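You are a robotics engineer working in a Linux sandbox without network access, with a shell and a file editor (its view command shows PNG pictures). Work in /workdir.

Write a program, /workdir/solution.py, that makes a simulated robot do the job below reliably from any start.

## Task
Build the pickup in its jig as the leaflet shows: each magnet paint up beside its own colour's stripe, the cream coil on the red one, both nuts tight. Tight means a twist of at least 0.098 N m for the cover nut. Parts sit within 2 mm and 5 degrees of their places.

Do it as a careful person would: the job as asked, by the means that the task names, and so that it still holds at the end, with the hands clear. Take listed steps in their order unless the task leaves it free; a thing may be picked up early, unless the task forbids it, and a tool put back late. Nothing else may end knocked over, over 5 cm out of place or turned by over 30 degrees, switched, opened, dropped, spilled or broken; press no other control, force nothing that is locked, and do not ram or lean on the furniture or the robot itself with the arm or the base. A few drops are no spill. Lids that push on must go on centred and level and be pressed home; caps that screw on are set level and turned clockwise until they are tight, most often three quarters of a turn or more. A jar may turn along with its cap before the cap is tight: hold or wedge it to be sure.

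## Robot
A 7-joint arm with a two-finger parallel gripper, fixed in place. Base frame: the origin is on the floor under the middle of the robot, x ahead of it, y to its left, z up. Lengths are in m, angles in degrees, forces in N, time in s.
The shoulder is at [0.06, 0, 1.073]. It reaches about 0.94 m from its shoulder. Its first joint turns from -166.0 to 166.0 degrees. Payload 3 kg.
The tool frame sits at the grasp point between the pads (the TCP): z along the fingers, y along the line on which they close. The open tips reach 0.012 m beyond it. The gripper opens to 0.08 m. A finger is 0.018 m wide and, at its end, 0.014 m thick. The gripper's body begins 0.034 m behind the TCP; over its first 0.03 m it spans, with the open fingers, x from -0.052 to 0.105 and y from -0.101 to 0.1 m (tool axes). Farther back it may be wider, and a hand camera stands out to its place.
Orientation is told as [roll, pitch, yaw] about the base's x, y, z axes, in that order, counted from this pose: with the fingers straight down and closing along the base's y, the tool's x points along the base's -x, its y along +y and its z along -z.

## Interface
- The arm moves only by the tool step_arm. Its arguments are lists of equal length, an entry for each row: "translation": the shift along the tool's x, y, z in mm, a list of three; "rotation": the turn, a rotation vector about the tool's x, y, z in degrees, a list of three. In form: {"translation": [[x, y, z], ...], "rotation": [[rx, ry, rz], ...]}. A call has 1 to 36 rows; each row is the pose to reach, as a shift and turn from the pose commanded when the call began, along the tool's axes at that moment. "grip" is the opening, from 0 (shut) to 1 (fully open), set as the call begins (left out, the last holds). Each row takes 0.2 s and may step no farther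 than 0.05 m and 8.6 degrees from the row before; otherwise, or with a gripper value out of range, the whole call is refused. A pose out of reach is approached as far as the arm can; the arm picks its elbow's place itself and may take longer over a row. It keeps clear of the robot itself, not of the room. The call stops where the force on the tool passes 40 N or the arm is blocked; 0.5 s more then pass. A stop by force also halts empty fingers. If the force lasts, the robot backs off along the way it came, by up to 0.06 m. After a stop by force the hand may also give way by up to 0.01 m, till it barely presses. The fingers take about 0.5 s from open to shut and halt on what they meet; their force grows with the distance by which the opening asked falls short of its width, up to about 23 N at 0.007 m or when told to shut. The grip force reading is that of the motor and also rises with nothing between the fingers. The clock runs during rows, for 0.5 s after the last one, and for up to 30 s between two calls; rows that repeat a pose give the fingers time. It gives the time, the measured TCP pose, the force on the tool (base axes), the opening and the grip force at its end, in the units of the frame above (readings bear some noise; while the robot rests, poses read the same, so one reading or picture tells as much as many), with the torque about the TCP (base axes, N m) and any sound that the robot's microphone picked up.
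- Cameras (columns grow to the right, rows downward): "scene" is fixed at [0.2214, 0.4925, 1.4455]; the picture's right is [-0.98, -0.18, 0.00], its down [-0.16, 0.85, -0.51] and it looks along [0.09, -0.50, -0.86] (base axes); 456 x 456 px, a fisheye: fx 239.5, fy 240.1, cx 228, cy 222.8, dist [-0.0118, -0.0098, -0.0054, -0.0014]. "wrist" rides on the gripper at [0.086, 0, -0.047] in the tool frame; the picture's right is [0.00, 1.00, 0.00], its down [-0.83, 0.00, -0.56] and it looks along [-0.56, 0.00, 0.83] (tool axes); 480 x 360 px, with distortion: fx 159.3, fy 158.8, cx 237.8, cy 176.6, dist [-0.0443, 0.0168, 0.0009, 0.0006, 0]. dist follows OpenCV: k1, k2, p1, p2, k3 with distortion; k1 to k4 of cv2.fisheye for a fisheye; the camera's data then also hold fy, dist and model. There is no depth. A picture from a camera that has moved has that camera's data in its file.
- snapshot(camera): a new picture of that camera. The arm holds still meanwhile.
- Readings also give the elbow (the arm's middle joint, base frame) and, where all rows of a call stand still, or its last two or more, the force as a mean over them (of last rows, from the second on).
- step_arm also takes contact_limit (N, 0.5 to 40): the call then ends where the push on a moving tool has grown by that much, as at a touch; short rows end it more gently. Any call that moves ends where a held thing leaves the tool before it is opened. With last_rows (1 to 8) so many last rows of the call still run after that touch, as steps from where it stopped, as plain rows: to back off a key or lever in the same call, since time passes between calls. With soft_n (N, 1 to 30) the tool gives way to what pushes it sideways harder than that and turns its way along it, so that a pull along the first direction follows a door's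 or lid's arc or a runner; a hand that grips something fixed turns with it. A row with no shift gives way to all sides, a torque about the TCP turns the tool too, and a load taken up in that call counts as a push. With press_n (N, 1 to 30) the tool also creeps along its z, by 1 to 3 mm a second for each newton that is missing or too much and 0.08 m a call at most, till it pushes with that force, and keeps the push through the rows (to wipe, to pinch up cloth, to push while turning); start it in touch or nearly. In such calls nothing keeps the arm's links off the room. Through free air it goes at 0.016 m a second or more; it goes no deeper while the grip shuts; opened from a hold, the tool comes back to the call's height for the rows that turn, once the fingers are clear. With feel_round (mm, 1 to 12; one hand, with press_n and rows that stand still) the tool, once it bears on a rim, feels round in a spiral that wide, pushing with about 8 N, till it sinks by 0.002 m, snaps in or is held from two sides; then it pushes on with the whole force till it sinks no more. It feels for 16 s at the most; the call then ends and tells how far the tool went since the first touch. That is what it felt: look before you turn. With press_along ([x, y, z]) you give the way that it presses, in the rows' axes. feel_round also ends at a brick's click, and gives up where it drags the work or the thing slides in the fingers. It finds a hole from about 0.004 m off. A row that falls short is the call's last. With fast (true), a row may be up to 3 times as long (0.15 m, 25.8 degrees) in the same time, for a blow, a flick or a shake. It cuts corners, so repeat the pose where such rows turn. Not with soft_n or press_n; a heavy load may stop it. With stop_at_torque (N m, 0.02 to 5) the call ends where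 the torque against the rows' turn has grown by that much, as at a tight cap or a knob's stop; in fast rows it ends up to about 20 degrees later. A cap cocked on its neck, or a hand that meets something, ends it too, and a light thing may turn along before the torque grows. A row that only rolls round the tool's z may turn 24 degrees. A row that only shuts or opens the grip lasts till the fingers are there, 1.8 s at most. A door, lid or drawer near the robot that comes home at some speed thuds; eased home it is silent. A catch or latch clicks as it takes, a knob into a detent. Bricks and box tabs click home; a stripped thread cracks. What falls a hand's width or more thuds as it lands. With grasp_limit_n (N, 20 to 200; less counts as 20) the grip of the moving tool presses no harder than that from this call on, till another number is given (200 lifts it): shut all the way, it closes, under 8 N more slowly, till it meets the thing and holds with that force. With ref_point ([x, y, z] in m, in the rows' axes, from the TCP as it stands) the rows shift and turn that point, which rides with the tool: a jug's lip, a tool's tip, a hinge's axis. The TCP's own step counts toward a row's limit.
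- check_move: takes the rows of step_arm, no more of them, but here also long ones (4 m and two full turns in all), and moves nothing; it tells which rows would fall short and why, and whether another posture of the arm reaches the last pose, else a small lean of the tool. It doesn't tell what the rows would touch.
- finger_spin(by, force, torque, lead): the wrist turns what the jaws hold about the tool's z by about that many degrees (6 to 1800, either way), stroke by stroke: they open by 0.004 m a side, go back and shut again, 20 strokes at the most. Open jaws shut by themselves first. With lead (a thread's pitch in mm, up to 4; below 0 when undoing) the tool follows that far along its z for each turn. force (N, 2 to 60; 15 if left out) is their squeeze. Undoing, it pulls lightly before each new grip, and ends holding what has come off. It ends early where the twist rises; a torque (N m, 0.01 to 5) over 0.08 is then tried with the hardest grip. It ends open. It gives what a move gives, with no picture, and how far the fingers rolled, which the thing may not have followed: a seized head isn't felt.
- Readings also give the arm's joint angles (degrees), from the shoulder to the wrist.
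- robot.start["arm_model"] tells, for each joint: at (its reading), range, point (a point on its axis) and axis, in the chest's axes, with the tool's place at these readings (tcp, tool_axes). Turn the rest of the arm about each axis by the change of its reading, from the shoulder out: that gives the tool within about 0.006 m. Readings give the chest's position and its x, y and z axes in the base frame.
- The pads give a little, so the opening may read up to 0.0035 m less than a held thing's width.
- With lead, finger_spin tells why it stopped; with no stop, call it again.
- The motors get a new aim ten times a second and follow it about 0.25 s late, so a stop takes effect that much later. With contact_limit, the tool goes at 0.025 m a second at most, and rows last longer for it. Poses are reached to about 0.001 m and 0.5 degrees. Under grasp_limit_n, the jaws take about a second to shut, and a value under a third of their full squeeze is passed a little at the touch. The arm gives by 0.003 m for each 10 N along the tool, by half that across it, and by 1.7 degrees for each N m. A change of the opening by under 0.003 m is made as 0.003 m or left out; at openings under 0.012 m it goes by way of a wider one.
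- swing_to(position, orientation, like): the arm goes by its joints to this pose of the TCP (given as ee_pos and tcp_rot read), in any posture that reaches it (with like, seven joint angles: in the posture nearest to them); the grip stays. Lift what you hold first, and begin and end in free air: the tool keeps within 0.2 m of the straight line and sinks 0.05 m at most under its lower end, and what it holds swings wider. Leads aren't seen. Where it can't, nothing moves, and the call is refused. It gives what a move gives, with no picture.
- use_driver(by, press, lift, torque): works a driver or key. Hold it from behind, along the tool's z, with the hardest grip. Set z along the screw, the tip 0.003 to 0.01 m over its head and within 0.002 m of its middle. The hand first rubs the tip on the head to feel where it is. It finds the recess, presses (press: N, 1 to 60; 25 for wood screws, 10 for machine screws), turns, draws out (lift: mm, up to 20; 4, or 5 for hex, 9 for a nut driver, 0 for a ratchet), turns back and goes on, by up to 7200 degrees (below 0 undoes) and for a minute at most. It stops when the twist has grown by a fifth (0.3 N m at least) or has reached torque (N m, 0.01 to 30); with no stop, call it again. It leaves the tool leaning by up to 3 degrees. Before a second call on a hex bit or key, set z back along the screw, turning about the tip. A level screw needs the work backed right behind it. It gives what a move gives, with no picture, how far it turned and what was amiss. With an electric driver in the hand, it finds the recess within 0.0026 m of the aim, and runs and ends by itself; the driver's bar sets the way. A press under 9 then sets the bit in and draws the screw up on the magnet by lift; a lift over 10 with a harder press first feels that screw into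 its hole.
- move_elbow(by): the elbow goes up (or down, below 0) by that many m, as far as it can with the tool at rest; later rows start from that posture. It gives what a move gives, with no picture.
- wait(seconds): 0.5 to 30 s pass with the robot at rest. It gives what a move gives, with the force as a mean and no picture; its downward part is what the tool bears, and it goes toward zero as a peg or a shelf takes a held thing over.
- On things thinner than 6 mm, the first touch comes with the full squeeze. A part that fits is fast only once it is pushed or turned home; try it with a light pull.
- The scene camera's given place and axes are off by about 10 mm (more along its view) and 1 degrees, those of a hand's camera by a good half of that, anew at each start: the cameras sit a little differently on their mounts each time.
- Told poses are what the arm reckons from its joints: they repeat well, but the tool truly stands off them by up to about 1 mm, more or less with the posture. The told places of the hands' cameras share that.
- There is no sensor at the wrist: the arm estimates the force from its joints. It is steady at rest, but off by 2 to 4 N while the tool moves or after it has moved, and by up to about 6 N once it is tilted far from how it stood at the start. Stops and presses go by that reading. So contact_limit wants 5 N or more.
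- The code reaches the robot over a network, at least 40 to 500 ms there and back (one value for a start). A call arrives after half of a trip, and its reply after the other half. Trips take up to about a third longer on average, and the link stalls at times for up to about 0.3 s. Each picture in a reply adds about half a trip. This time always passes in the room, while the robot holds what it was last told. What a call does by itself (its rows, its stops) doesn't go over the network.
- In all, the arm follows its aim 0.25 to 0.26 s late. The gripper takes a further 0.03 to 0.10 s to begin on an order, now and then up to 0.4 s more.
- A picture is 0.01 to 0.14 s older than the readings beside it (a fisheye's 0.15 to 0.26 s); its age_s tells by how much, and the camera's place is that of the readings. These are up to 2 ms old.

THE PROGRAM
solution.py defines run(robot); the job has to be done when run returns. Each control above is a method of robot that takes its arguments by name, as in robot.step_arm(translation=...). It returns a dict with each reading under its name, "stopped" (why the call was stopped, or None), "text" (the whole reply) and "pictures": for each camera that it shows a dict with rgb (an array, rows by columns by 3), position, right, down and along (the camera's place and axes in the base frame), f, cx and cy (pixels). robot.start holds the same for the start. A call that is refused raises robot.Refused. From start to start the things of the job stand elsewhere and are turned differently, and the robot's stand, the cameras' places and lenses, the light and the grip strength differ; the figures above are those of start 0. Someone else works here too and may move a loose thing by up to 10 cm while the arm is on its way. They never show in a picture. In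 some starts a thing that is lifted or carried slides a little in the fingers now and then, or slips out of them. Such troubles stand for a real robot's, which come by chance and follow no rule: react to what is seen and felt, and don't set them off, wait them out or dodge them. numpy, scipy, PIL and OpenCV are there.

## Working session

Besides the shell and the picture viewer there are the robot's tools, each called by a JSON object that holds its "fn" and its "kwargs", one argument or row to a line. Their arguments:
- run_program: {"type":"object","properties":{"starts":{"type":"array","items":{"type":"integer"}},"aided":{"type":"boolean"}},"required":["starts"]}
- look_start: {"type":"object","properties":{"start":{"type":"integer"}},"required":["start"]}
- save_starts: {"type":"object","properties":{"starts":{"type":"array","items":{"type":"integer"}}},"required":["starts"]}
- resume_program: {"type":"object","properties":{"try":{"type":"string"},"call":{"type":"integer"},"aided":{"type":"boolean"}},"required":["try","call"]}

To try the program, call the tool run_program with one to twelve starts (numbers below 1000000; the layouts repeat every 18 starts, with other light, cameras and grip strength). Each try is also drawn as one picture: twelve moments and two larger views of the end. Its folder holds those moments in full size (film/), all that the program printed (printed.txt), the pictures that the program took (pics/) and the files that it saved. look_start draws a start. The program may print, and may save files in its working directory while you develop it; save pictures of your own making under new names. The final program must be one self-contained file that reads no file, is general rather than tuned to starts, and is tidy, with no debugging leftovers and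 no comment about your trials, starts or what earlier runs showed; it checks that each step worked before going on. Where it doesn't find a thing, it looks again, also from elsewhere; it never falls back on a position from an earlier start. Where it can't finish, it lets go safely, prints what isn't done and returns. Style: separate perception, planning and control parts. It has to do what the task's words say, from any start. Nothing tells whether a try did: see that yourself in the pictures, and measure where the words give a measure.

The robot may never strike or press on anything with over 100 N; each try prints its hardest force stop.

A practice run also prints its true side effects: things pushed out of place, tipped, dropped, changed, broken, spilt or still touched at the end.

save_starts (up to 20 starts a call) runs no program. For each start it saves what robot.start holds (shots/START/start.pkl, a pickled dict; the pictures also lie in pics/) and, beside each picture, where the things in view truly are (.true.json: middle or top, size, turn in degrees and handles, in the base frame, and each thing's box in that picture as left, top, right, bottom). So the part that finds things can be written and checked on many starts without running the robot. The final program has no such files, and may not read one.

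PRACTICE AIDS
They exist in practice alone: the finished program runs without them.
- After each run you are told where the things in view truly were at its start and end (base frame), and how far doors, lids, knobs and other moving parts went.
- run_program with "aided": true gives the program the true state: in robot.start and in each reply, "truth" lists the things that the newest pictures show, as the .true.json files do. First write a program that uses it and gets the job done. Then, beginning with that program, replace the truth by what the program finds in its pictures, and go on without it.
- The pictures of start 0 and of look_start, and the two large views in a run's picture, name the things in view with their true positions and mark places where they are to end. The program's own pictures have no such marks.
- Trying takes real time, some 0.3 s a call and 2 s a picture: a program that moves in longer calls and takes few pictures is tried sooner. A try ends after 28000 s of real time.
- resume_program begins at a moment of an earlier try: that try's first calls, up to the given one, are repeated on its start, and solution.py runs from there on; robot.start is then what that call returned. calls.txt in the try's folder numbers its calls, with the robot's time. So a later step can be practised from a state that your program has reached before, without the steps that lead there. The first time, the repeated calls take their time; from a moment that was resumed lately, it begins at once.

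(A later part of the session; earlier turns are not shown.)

```bash
cd /workdir; cat > lib0.py <<'E'
import numpy as np, cv2, pickle, json
from scipy.spatial.transform import Rotation as Rot
def rays(p, uv):
    uv=np.asarray(uv,float).reshape(-1,1,2)
    K=np.array([[p['f'],0,p['cx']],[0,p['fy'],p['cy']],[0,0,1]])
    if p['model']=='fisheye': n=cv2.fisheye.undistortPoints(uv,K,np.array(p['dist'],float))
    else: n=cv2.undistortPoints(uv,K,np.array(p['dist'],float))
    n=n.reshape(-1,2)
    return n[:,:1]*np.array(p['right'])+n[:,1:]*np.array(p['down'])+np.array(p['along'])
def onz(p,uv,z):
    d=rays(p,uv); o=np.array(p['position'])
    return o+d*((z-o[2])/d[:,2:])
E
python3 -c "
from lib0 import *
s=pickle.load(open('shots/0/start.pkl','rb')); p=s['pictures']['scene']
print(onz(p,[(89.5,294.3),(143.7,413),(158,326)],0.74))
print(onz(p,[(8.75,287.5)],0.95),onz(p,[(8.75,287.5)],1.0))
for i in range(18):
    s=pickle.load(open(f'shots/{i}/start.pkl','rb')); w=s['pictures']['wrist']
    R=Rot.from_euler('xyz',s['tcp_rot'],degrees=True).as_matrix()@np.diag([-1,1,-1])
    print(i,w['f'],w['fy'],w['cx'],w['cy'],w['dist'],np.round(R.T@(w['position']-s['ee_pos']),4),np.round(R.T@w['along'],4),np.round(R.T@w['right'],4))
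"
```

```text
[[0.702066   0.44181003 0.74      ]
 [0.42085775 0.75733699 0.74      ]
 [0.43598785 0.46964908 0.74      ]]
[[0.88145018 0.54808753 0.95      ]] [[0.81484573 0.54247829 1.        ]]
0 159.3 158.8 237.8 176.6 [-0.0443  0.0168  0.0009  0.0006  0.    ] [ 0.0844  0.0005 -0.0473] [-0.5626  0.0031  0.8267] [ 0.0019  1.     -0.0024]
1 159.3 158.8 237.8 176.6 [-0.0443  0.0168  0.0009  0.0006  0.    ] [ 0.0861  0.0013 -0.047 ] [-5.623e-01  3.000e-04  8.269e-01] [-8.e-04  1.e+00 -9.e-04]
2 159.3 158.8 237.8 176.6 [-0.0443  0.0168  0.0009  0.0006  0.    ] [ 0.0848  0.0005 -0.0472] [-0.5621  0.001   0.8272] [ 1.6e-03  1.0e+00 -1.0e-04]
3 159.3 158.8 237.8 176.6 [-0.0443  0.0168  0.0009  0.0006  0.    ] [ 0.0858 -0.001  -0.0474] [-5.615e-01 -8.000e-04  8.275e-01] [-2.e-04  1.e+00  8.e-04]
4 159.3 158.8 237.8 176.6 [-0.0443  0.0168  0.0009  0.0006  0.    ] [ 0.0874 -0.0001 -0.0469] [-5.623e-01  7.000e-04  8.270e-01] [0.0012 1.     0.    ]
5 159.3 158.8 237.8 176.6 [-0.0443  0.0168  0.0009  0.0006  0.    ] [ 0.0852  0.001  -0.0472] [-0.5612  0.0015  0.8276] [ 0.      1.     -0.0018]
6 159.3 158.8 237.8 176.6 [-0.0443  0.0168  0.0009  0.0006  0.    ] [ 0.0851  0.0008 -0.0473] [-0.5612 -0.0009  0.8277] [-9.e-04  1.e+00  5.e-04]
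7 159.3 158.8 237.8 176.6 [-0.0443  0.0168  0.0009  0.0006  0.    ] [ 0.0844 -0.0009 -0.0472] [-5.618e-01 -6.000e-04  8.273e-01] [8.0e-04 1.0e+00 1.3e-03]
8 159.3 158.8 237.8 176.6 [-0.0443  0.0168  0.0009  0.0006  0.    ] [ 0.0847 -0.0002 -0.0469] [-0.5617  0.0015  0.8274] [ 1.5e-03  1.0e+00 -9.0e-04]
9 159.3 158.8 237.8 176.6 [-0.0443  0.0168  0.0009  0.0006  0.    ] [ 0.0869  0.     -0.047 ] [-5.617e-01 -2.000e-04  8.274e-01] [-0.e+00  1.e+00  2.e-04]
10 159.3 158.8 237.8 176.6 [-0.0443  0.0168  0.0009  0.0006  0.    ] [ 0.0857  0.0012 -0.0475] [-5.613e-01  4.000e-04  8.276e-01] [7.e-04 1.e+00 1.e-04]
11 159.3 158.8 237.8 176.6 [-0.0443  0.0168  0.0009  0.0006  0.    ] [ 0.0851 -0.0005 -0.0472] [-5.615e-01 -6.000e-04  8.275e-01] [-0.0012  1.      0.    ]
12 159.3 158.8 237.8 176.6 [-0.0443  0.0168  0.0009  0.0006  0.    ] [ 0.0848  0.0011 -0.0471] [-0.5622 -0.0018  0.827 ] [-4.0e-04  1.0e+00  1.9e-03]
13 159.3 158.8 237.8 176.6 [-0.0443  0.0168  0.0009  0.0006  0.    ] [ 0.0852 -0.0005 -0.0471] [-5.619e-01 -3.000e-04  8.272e-01] [-7.e-04  1.e+00 -1.e-04]
14 159.3 158.8 237.8 176.6 [-0.0443  0.0168  0.0009  0.0006  0.    ] [ 0.0855 -0.0012 -0.0474] [-0.5607  0.0016  0.8281] [ 2.8e-03  1.0e+00 -1.0e-04]
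15 159.3 158.8 237.8 176.6 [-0.0443  0.0168  0.0009  0.0006  0.    ] [ 0.0857  0.0009 -0.0475] [-5.606e-01  5.000e-04  8.280e-01] [1.1e-03 1.0e+00 1.0e-04]
16 159.3 158.8 237.8 176.6 [-0.0443  0.0168  0.0009  0.0006  0.    ] [ 0.0844  0.0003 -0.0471] [-0.5619  0.      0.8272] [-9.e-04  1.e+00 -5.e-04]
17 159.3 158.8 237.8 176.6 [-0.0443  0.0168  0.0009  0.0006  0.    ] [ 0.0862  0.0008 -0.0472] [-5.632e-01 -4.000e-04  8.264e-01] [0.0017 1.     0.0017]
```

```bash
cd /workdir; cat > base.py <<'E'
import numpy as np, cv2, pickle
from scipy.spatial.transform import Rotation as Rot
R0=np.diag([-1.,1,-1])
def rot_of(rpy): return Rot.from_euler('xyz',rpy,degrees=True).as_matrix()@R0
def rpy_of(R): return Rot.from_matrix(R@R0).as_euler('xyz',degrees=True)
def down(yaw,pitch=0,roll=0): return rot_of([roll,pitch,yaw])
CAM=np.array([0.086,0,-0.047])
class Arm:
    def __init__(s,robot):
        s.r=robot; s.last=robot.start; s.p=np.array(robot.start['ee_pos'],float); s.R=rot_of(robot.start['tcp_rot']); s.log=[]
    def sync(s):
        s.p=np.array(s.last['ee_pos'],float); s.R=rot_of(s.last['tcp_rot'])
    def move(s,p=None,R=None,step=0.03,astep=7,hold=0,**kw):
        p=s.p if p is None else np.array(p,float); R=s.R if R is None else R
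        rv=Rot.from_matrix(s.R.T@R).as_rotvec(degrees=True)
        n=int(max(1,np.ceil(np.linalg.norm(p-s.p)/step),np.ceil(np.linalg.norm(rv)/astep)))
        p0,Ra=s.p.copy(),s.R.copy()
        poses=[(p0+(p-p0)*k/n,Ra@Rot.from_rotvec(rv*k/n,degrees=True).as_matrix()) for k in range(1,n+1)]
        poses+=[poses[-1]]*hold
        for i in range(0,len(poses),36):
            ch=poses[i:i+36]
            s.last=s.r.step_arm(translation=[(s.R.T@(q-s.p)*1000).tolist() for q,_ in ch],rotation=[Rot.from_matrix(s.R.T@Q).as_rotvec(degrees=True).tolist() for _,Q in ch],**kw)
            if s.last['stopped']:
                print('stopped',s.last['stopped']); s.sync(); return s.last
            s.p,s.R=ch[-1]
        return s.last
    def snap(s,tag=''):
        r=s.r.snapshot(camera='wrist'); p=dict(r['pictures']['wrist']); p['ee_pos']=s.last['ee_pos']; p['tcp_rot']=s.last['tcp_rot']; p['tag']=tag; p['truth']=r.get('truth'); p['gap']=s.last['finger_gap']
        s.log.append(p); return r
    def save(s): pickle.dump(s.log,open('log.pkl','wb'))
E
cat base.py > solution.py; cat >> solution.py <<'E'
def run(robot):
    a=Arm(robot)
    n=np.array([0.746,0.665,0]); t=np.array([0.665,-0.746,0]); c=np.array([0.56,0.60,0.74])
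    R=down(42,-20)
    r=a.move([0.3,0.4,1.0],down(42)); print(r['text'], r.keys(), r['pictures'].keys())
    r=a.snap(); print(r['text'], r.keys())
    for d,h,ss in ((-0.16,0.27,(0,)),(-0.03,0.29,(-0.13,0,0.13)),(-0.085,0.2,(0.13,0,-0.13))):
        for x in ss:
            cam=c+n*d+t*x+[0,0,h]
            r=a.move(cam-R@CAM,R); print(r['ee_pos'],a.p,r['tcp_rot'],r['ft_force'])
            a.snap()
    a.move([0.35,0.4,1.0],down(42))
    for q in ([0.436,0.47],[0.312,0.402],[0.30,0.64],[0.218,0.557],[0.45,0.243],[0.572,0.374],[0.70,0.37]):
        a.move([q[0]-0.01,q[1]-0.01,0.85],down(42)); a.snap()
        a.move([q[0],q[1],0.805],down(42)); a.snap()
        a.move([q[0],q[1],0.85],down(42))
    a.save()
E
```

```text
(no output)
```

{"fn": "run_program", "kwargs": {
  "starts": [0],
  "aided": true
}}

```text
start 0: the program ran to its end; ended at 75 s after 52 calls; force stops 0; side effects: none; picture: runs/003_start0/film.png
truly, at the start (base frame, m): baseplate middle [0.312, 0.402, 0.758], turned 144.0 degrees; red magnet middle [0.283, 0.62, 0.757], turned -43.0 degrees; cream coil middle [0.411, 0.239, 0.747], turned 138.0 degrees; blue magnet middle [0.32, 0.66, 0.757], turned -43.0 degrees; black coil middle [0.494, 0.247, 0.747], turned 145.0 degrees; pole piece middle [0.211, 0.412, 0.75], turned -146.0 degrees; pole piece middle [0.178, 0.473, 0.75], turned 177.0 degrees; pole piece middle [0.153, 0.457, 0.75], turned -82.0 degrees; pole piece middle [0.1, 0.58, 0.75], turned 120.0 degrees; pole piece middle [0.119, 0.517, 0.75], turned 156.0 degrees; pole piece middle [0.343, 0.776, 0.75], turned 97.0 degrees; pole piece middle [0.091, 0.618, 0.75], turned 150.0 degrees; pickup cover middle [0.572, 0.374, 0.748], turned -9.0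 degrees; pole holder middle [0.218, 0.557, 0.748], turned -45.0 degrees
truly, at the end (base frame, m): baseplate middle [0.312, 0.402, 0.758], turned 144.0 degrees; red magnet middle [0.283, 0.62, 0.757], turned -43.0 degrees; cream coil middle [0.411, 0.239, 0.747], turned 138.0 degrees; blue magnet middle [0.32, 0.66, 0.757], turned -43.0 degrees; black coil middle [0.494, 0.247, 0.747], turned 145.0 degrees; pole piece middle [0.343, 0.776, 0.75], turned 97.0 degrees; pickup cover middle [0.572, 0.374, 0.748], turned -9.0 degrees; cover nut middle [0.703, 0.417, 0.745], turned -130.0 degrees; cover nut middle [0.742, 0.382, 0.745], turned 174.0 degrees; burnt valve middle [0.658, 0.209, 0.786], turned -45.0 degrees; valve holder middle [0.658, 0.209, 0.75], turned -41.0 degrees; amplifier chassis middle [0.828, 0.071, 0.826], turned -45.0 degrees; pickup leaflet middle [0.614, 0.664, 0.873], turned -48.0 degrees; amplifier leaflet middle [1.027, 0.27, 0.873], turned -45.0 degrees
time_s: 3.3
ee_pos: [0.3007, 0.4, 0.9996]
tcp_rot: [-0.2, 0.0, 42.0]
ft_force: [-2.2, 0.7, 1.4]
wrist_torque: [-0.27, -0.18, 0.23]
finger_gap: 0.0799
grip_force: 0.1
joint angles: [57.3, -8.3, 1.7, 139.5, 0.1, 48.9, 16.9]
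elbow: [0.077, 0.032, 1.398]
joints allow a turn about the tool's z of: [100.0, -230.0]
chest position: [0.0, -0.0, 1.073]
chest axes: [[1.0, -0.0001, 0.0], [0.0001, 1.0, 0.0], [0.0, 0.0, 1.0]] dict_keys(['stopped', 'text', 'time_s', 'ee_pos', 'tcp_rot', 'ft_force', 'wrist_torque', 'finger_gap', 'grip_force', 'joint angles', 'elbow', "joints allow a turn about the tool's z of", 'chest position', 'chest axes', 'truth', 'pictures']) dict_keys([])
taken dict_keys(['stopped', 'text', 'taken', 'truth', 'pictures'])
[0.5129, 0.559, 0.9958] [0.5126422  0.55843107 0.99524818] [-0.1, -19.8, 41.9] [-0.5, 0.4, 1.4]
[0.5217, 0.7283, 1.0141] [0.5231722  0.74186107 1.01524818] [-0.1, -20.0, 41.9] [-1.0, 0.4, 0.7]
[0.6083, 0.6311, 1.0138] [0.6096222  0.64488107 1.01524818] [0.0, -19.9, 42.0] [-0.5, 0.0, 0.7]
[0.6945, 0.5343, 1.0137] [0.6960722  0.54790107 1.01524818] [0.1, -19.9, 42.0] [1.0, 0.7, 1.4]
[0.6539, 0.4982, 0.9245] [0.6550422  0.51132607 0.92524818] [0.0, -20.1, 42.0] [-2.2, 0.4, 0.6]
[0.5675, 0.5949, 0.9238] [0.5685922  0.60830607 0.92524818] [-0.1, -19.9, 42.0] [-0.2, 0.0, 1.8]
[0.4816, 0.6915, 0.9238] [0.4821422  0.70528607 0.92524818] [-0.1, -19.9, 41.9] [-0.6, -0.7, 2.4]
```

```bash
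cd /workdir; ls runs/003_start0 runs/003_start0/*/ | head -90; cat runs/003_start0/calls.txt | cut -c1-250 | head -20
```

```text
runs/003_start0:
calls.txt
film
film.png
log.pkl
pics
printed.txt
solution.py

runs/003_start0/film/:
00_0s.png
01_7s.png
02_13s.png
03_19s.png
04_24s.png
05_30s.png
06_44s.png
07_50s.png
08_58s.png
09_65s.png
10_71s.png
11_75s.png

runs/003_start0/pics/:
000_scene.json
000_scene.png
000_wrist.json
000_wrist.png
002_wrist.json
002_wrist.png
005_wrist.json
005_wrist.png
007_wrist.json
007_wrist.png
010_wrist.json
010_wrist.png
012_wrist.json
012_wrist.png
015_wrist.json
015_wrist.png
017_wrist.json
017_wrist.png
020_wrist.json
020_wrist.png
024_wrist.json
024_wrist.png
026_wrist.json
026_wrist.png
030_wrist.json
030_wrist.png
032_wrist.json
032_wrist.png
036_wrist.json
036_wrist.png
038_wrist.json
038_wrist.png
042_wrist.json
042_wrist.png
044_wrist.json
044_wrist.png
048_wrist.json
048_wrist.png
050_wrist.json
050_wrist.png
054_wrist.json
054_wrist.png
056_wrist.json
056_wrist.png
060_wrist.json
060_wrist.png
062_wrist.json
062_wrist.png
1 3.3 s step_arm
2 3.9 s snapshot
3 6.9 s step_arm
4 7.4 s snapshot
5 10.4 s step_arm
6 10.9 s snapshot
7 13.3 s step_arm
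8 13.9 s snapshot
9 16.3 s step_arm
10 16.7 s snapshot
11 18.8 s step_arm
12 19.3 s snapshot
13 21.5 s step_arm
14 21.9 s snapshot
15 24.1 s step_arm
16 24.6 s snapshot
17 28.2 s step_arm
18 30.4 s step_arm
19 31.0 s snapshot
20 32.6 s step_arm
```

View /workdir/runs/003_start0/film.png

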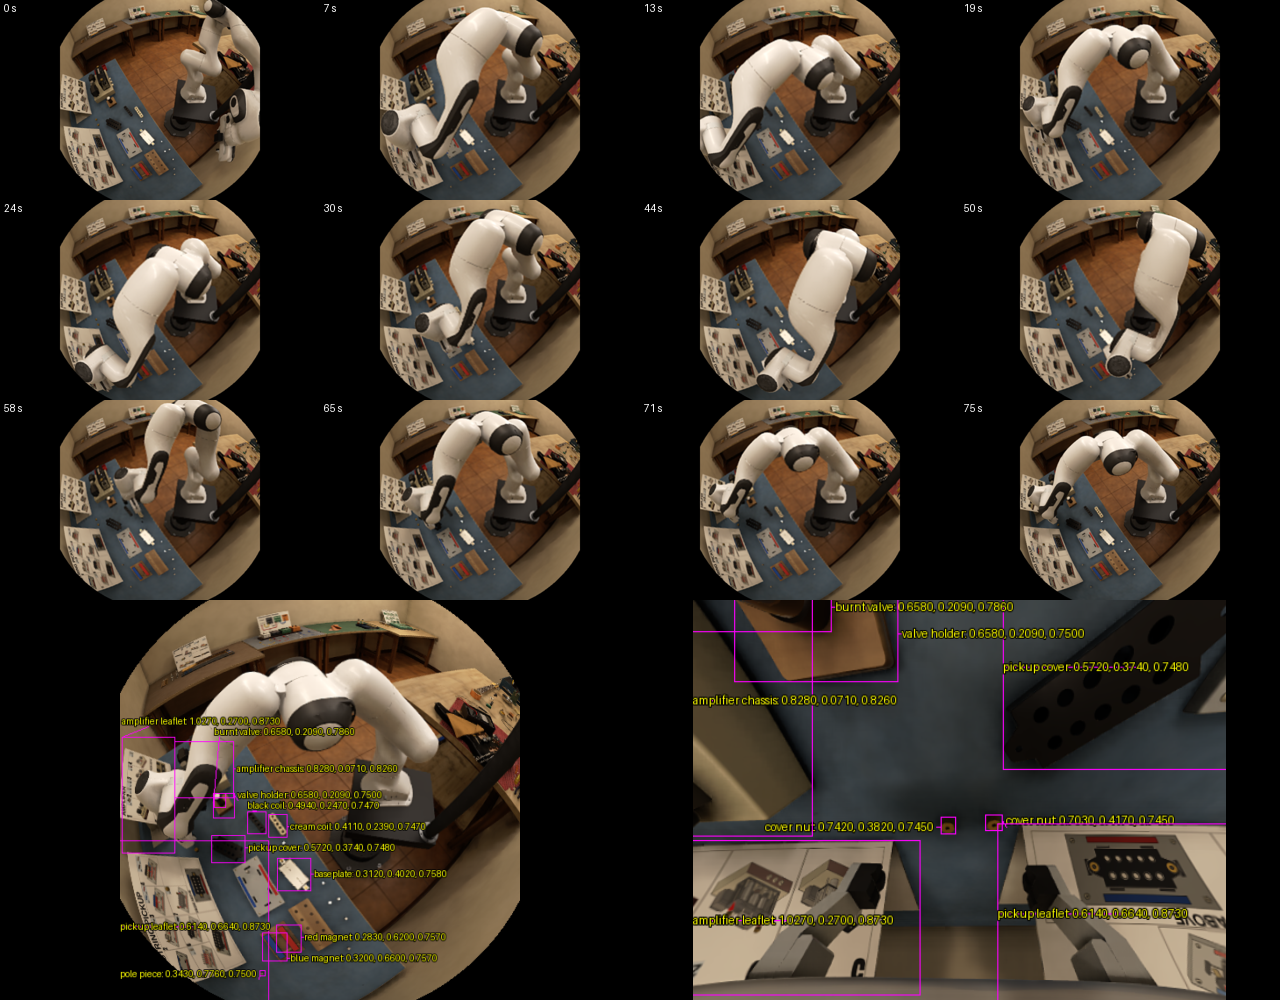

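```bash
cd /workdir; python3 -c "
from PIL import Image
d='runs/003_start0/pics/'
fs=['005','007','010','012','015','017']
W=Image.new('RGB',(960*2,720*2))
for i,f in enumerate(['007','010','012','005']): W.paste(Image.open(d+f+'_wrist.png').rotate(180).resize((960,720),Image.LANCZOS),(960*(i%2),720*(i//2)))
W.save('v/a.png')
for i,f in enumerate(['020','017','015','002']): W.paste(Image.open(d+f+'_wrist.png').rotate(180).resize((960,720),Image.LANCZOS),(960*(i%2),720*(i//2)))
W.save('v/b.png')
"
```

```text
(no output)
```

View /workdir/v/a.png

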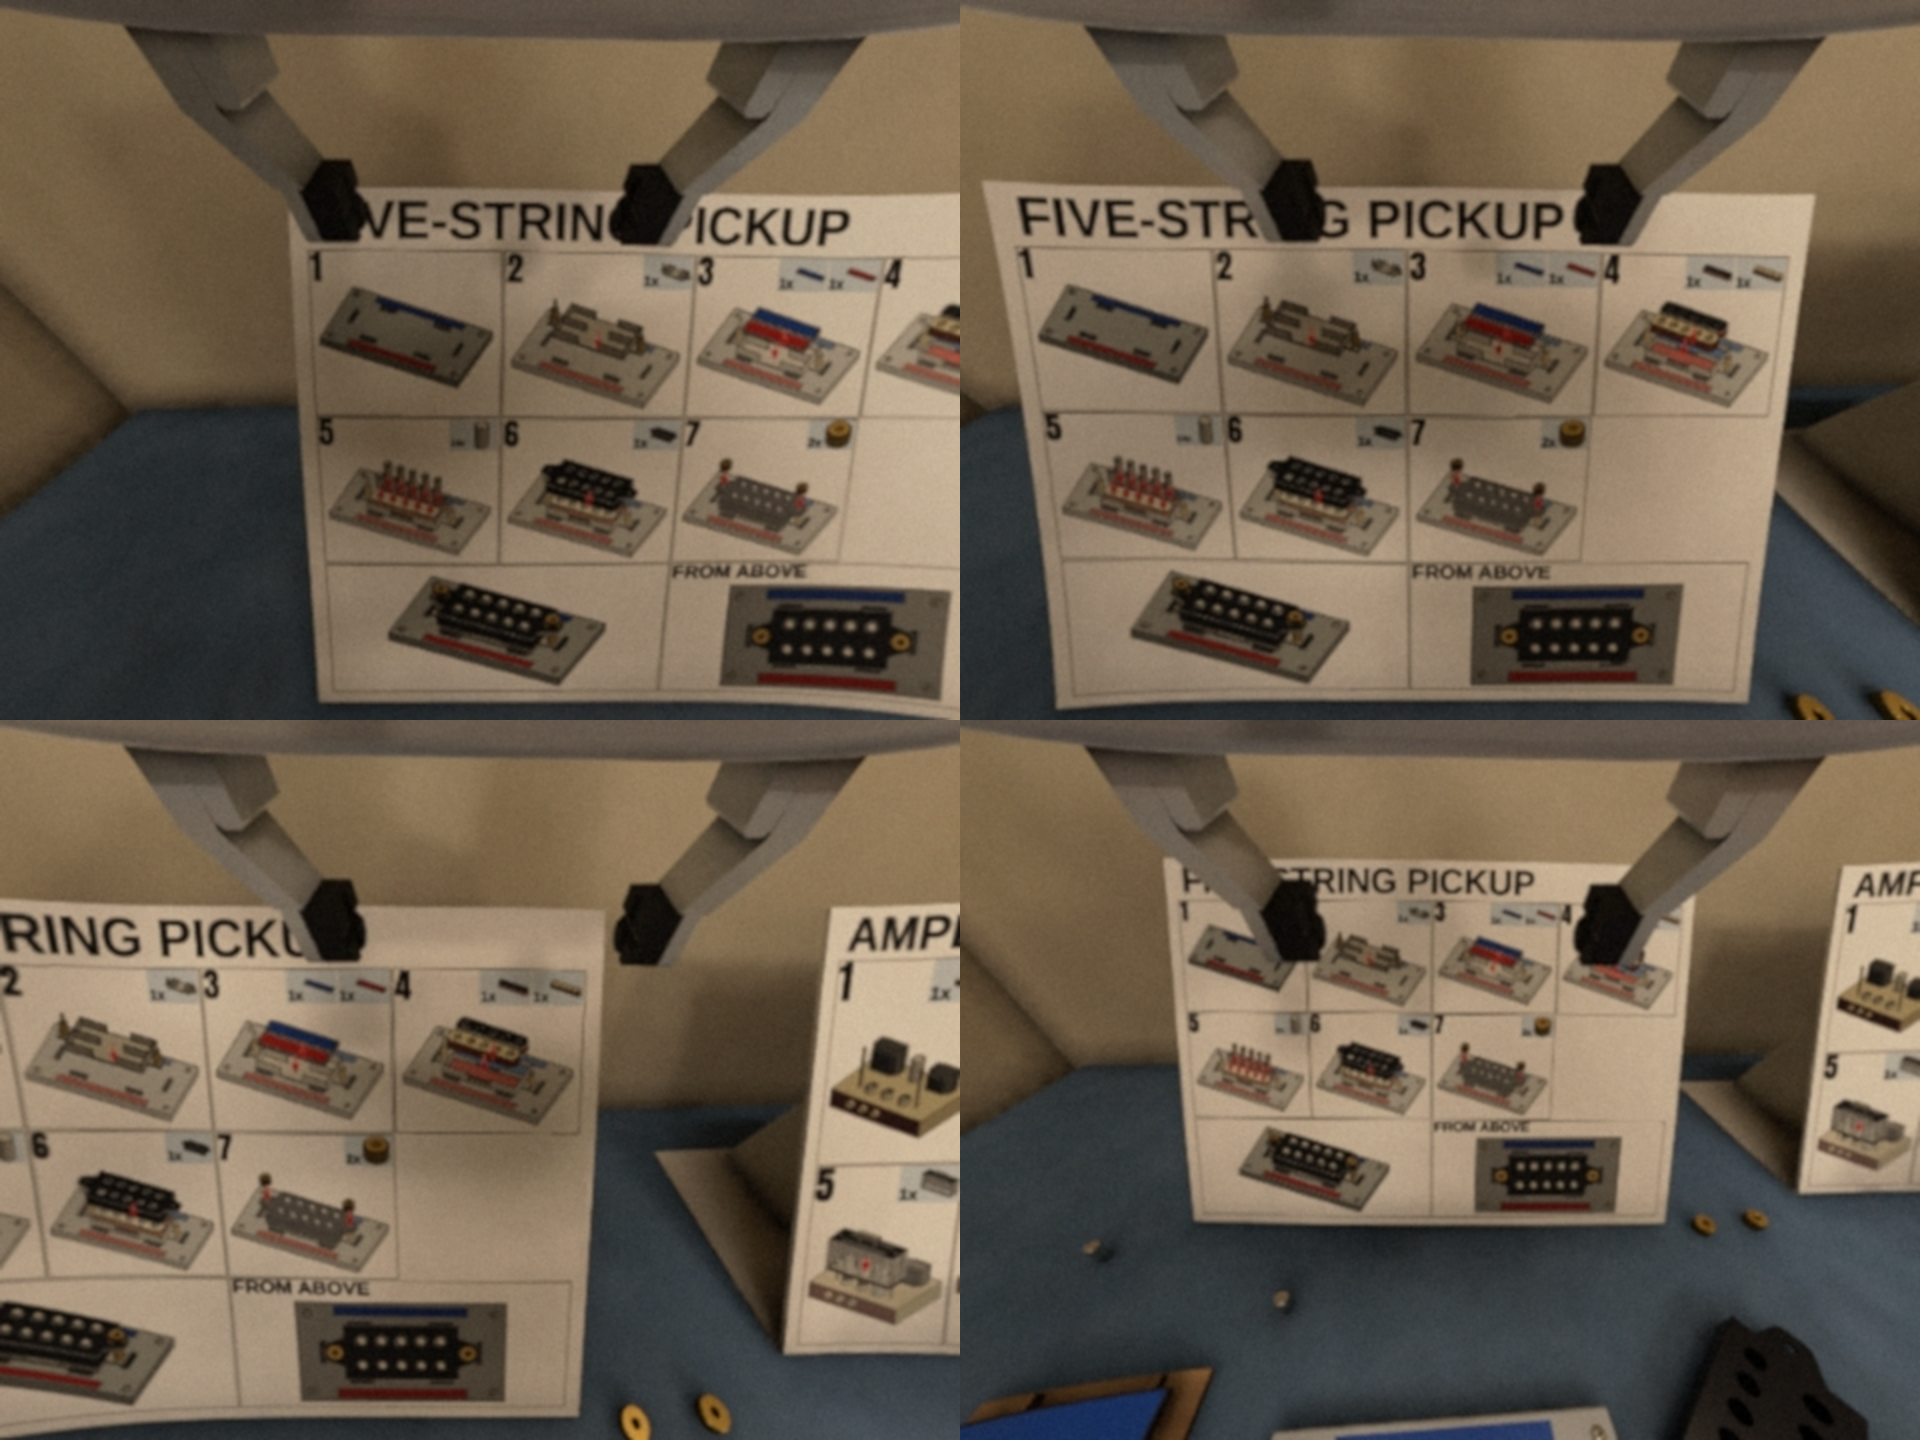

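View /workdir/v/b.png

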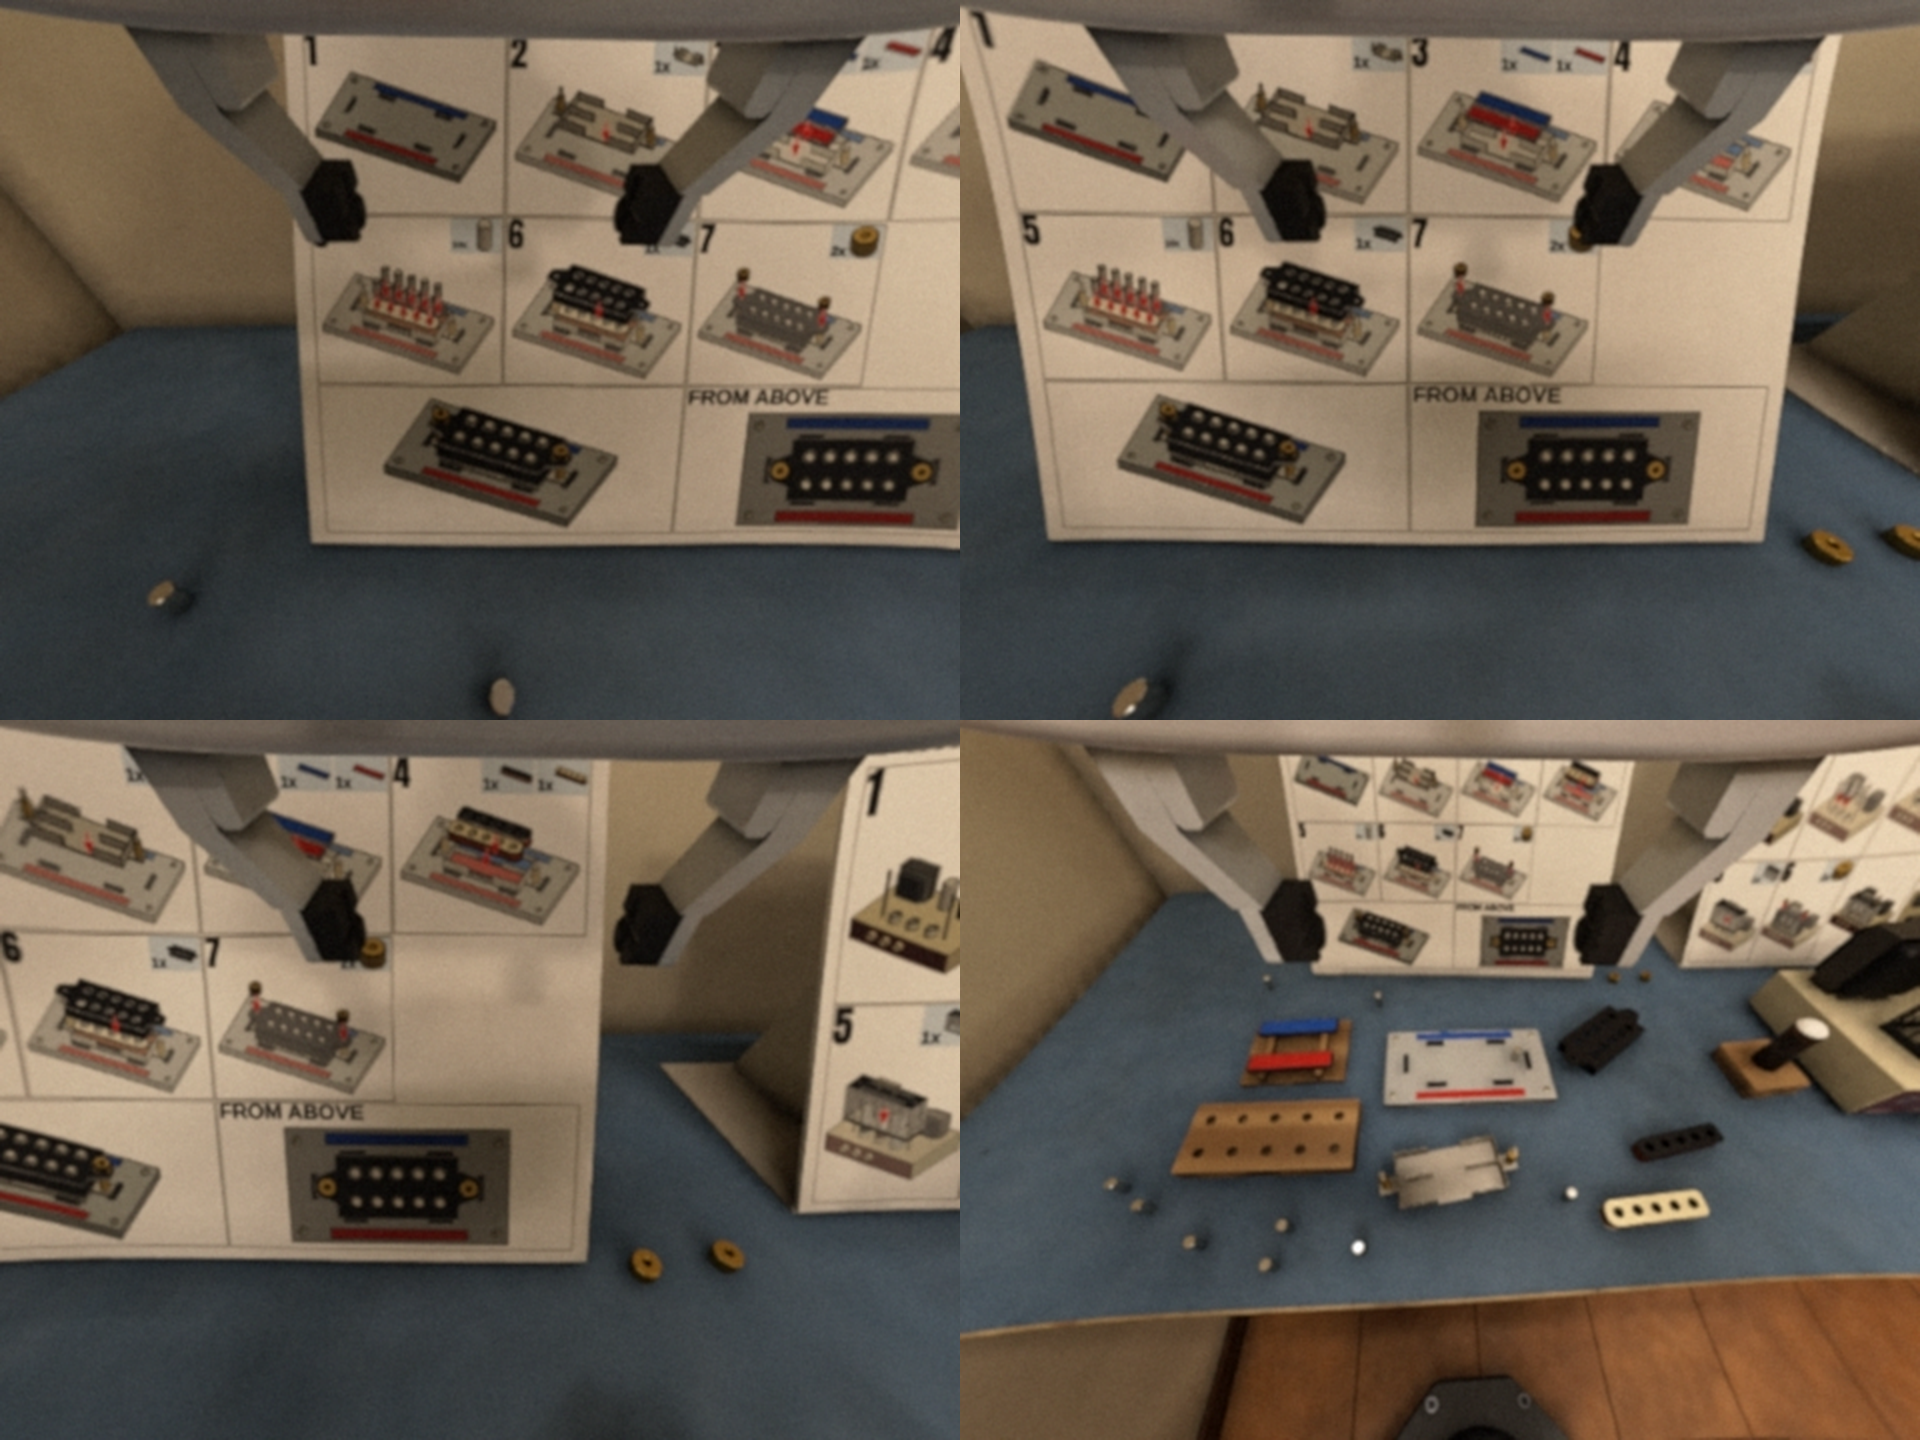

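```bash
cd /workdir; python3 -c "
from PIL import Image
d='runs/003_start0/pics/'
W=Image.new('RGB',(960*2,720*2))
for i,f in enumerate(['024','026','030','032']): W.paste(Image.open(d+f+'_wrist.png').rotate(180).resize((960,720),Image.LANCZOS),(960*(i%2),720*(i//2)))
W.save('v/a.png')
for i,f in enumerate(['036','050','056','062']): W.paste(Image.open(d+f+'_wrist.png').rotate(180).resize((960,720),Image.LANCZOS),(960*(i%2),720*(i//2)))
W.save('v/b.png')
import pickle
L=pickle.load(open('runs/003_start0/log.pkl','rb'))
T={}
for p in L:
    for t in (p['truth'] if isinstance(p['truth'],list) else p['truth']['things']): T[(t['name'],tuple(t['centre']))]=t
for k,t in sorted(T.items()): print(t)
"
```

```text
{'name': 'amplifier chassis', 'centre': [0.828, 0.071, 0.826], 'size': [0.3, 0.204, 0.173], 'yaw': -45.0, 'tilt': 0, 'foot_top_z': [0.74, 0.913]}
{'name': 'amplifier leaflet', 'centre': [1.027, 0.27, 0.873], 'size': [0.42, 0.193, 0.265], 'yaw': -45.0, 'tilt': 0, 'foot_top_z': [0.74, 1.005]}
{'name': 'baseplate', 'centre': [0.312, 0.402, 0.758], 'size': [0.136, 0.053, 0.036], 'yaw': 144.0, 'tilt': 0, 'foot_top_z': [0.74, 0.776]}
{'name': 'black coil', 'centre': [0.494, 0.247, 0.747], 'size': [0.096, 0.023, 0.014], 'yaw': 145.0, 'tilt': 0, 'foot_top_z': [0.74, 0.754]}
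{'name': 'blue magnet', 'centre': [0.32, 0.66, 0.757], 'size': [0.096, 0.022, 0.006], 'yaw': -43.0, 'tilt': 0, 'foot_top_z': [0.754, 0.76]}
{'name': 'burnt valve', 'centre': [0.658, 0.209, 0.786], 'size': [0.03, 0.03, 0.075], 'yaw': -45.0, 'tilt': 0, 'foot_top_z': [0.748, 0.824]}
{'name': 'cage nut', 'centre': [0.734, 0.11, 0.905], 'size': [0.022, 0.022, 0.011], 'yaw': -45.0, 'tilt': 0, 'foot_top_z': [0.9, 0.911]}
{'name': 'cover nut', 'centre': [0.703, 0.417, 0.745], 'size': [0.015, 0.015, 0.011], 'yaw': -130.0, 'tilt': 0, 'foot_top_z': [0.74, 0.751]}
{'name': 'cover nut', 'centre': [0.742, 0.382, 0.745], 'size': [0.015, 0.015, 0.011], 'yaw': 174.0, 'tilt': 0, 'foot_top_z': [0.74, 0.751]}
{'name': 'cream coil', 'centre': [0.411, 0.239, 0.747], 'size': [0.096, 0.023, 0.014], 'yaw': 138.0, 'tilt': 0, 'foot_top_z': [0.74, 0.754]}
{'name': 'magnet rest', 'centre': [0.302, 0.64, 0.747], 'size': [0.12, 0.096, 0.014], 'yaw': -43.0, 'tilt': 0, 'foot_top_z': [0.74, 0.754]}
{'name': 'pickup cover', 'centre': [0.572, 0.374, 0.748], 'size': [0.142, 0.058, 0.016], 'yaw': -9.0, 'tilt': 0, 'foot_top_z': [0.74, 0.756]}
{'name': 'pickup leaflet', 'centre': [0.614, 0.664, 0.873], 'size': [0.42, 0.193, 0.265], 'yaw': -48.0, 'tilt': 0, 'foot_top_z': [0.74, 1.005]}
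{'name': 'pole holder', 'centre': [0.218, 0.557, 0.748], 'size': [0.17, 0.076, 0.016], 'yaw': -45.0, 'tilt': 0, 'foot_top_z': [0.74, 0.756]}
{'name': 'pole piece', 'centre': [0.091, 0.618, 0.75], 'size': [0.01, 0.01, 0.02], 'yaw': 150.0, 'tilt': 0, 'foot_top_z': [0.74, 0.76]}
{'name': 'pole piece', 'centre': [0.1, 0.58, 0.75], 'size': [0.01, 0.01, 0.02], 'yaw': 120.0, 'tilt': 0, 'foot_top_z': [0.74, 0.76]}
{'name': 'pole piece', 'centre': [0.119, 0.517, 0.75], 'size': [0.01, 0.01, 0.02], 'yaw': 156.0, 'tilt': 0, 'foot_top_z': [0.74, 0.76]}
{'name': 'pole piece', 'centre': [0.153, 0.457, 0.75], 'size': [0.01, 0.01, 0.02], 'yaw': -82.0, 'tilt': 0, 'foot_top_z': [0.74, 0.76]}
{'name': 'pole piece', 'centre': [0.178, 0.473, 0.75], 'size': [0.01, 0.01, 0.02], 'yaw': 177.0, 'tilt': 0, 'foot_top_z': [0.74, 0.76]}
{'name': 'pole piece', 'centre': [0.211, 0.412, 0.75], 'size': [0.01, 0.01, 0.02], 'yaw': -146.0, 'tilt': 0, 'foot_top_z': [0.74, 0.76]}
{'name': 'pole piece', 'centre': [0.343, 0.776, 0.75], 'size': [0.01, 0.01, 0.02], 'yaw': 97.0, 'tilt': 0, 'foot_top_z': [0.74, 0.76]}
{'name': 'pole piece', 'centre': [0.369, 0.305, 0.75], 'size': [0.01, 0.01, 0.02], 'yaw': 88.0, 'tilt': 0, 'foot_top_z': [0.74, 0.76]}
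{'name': 'pole piece', 'centre': [0.426, 0.632, 0.75], 'size': [0.01, 0.01, 0.02], 'yaw': -116.0, 'tilt': 0, 'foot_top_z': [0.74, 0.76]}
{'name': 'pole piece', 'centre': [0.465, 0.435, 0.762], 'size': [0.01, 0.01, 0.02], 'yaw': -87.0, 'tilt': 0, 'foot_top_z': [0.752, 0.772]}
{'name': 'rectifier valve', 'centre': [0.761, 0.083, 0.843], 'size': [0.03, 0.03, 0.085], 'yaw': -45.0, 'tilt': 0, 'foot_top_z': [0.801, 0.886]}
{'name': 'red magnet', 'centre': [0.283, 0.62, 0.757], 'size': [0.096, 0.022, 0.006], 'yaw': -43.0, 'tilt': 0, 'foot_top_z': [0.754, 0.76]}
{'name': 'valve cage', 'centre': [0.8, 0.044, 0.864], 'size': [0.22, 0.068, 0.132], 'yaw': -45.0, 'tilt': 0, 'foot_top_z': [0.798, 0.93], 'handles': [[0.8, 0.044, 0.924]]}
{'name': 'valve holder', 'centre': [0.658, 0.209, 0.75], 'size': [0.07, 0.07, 0.021], 'yaw': -41.0, 'tilt': 0, 'foot_top_z': [0.74, 0.761]}
```

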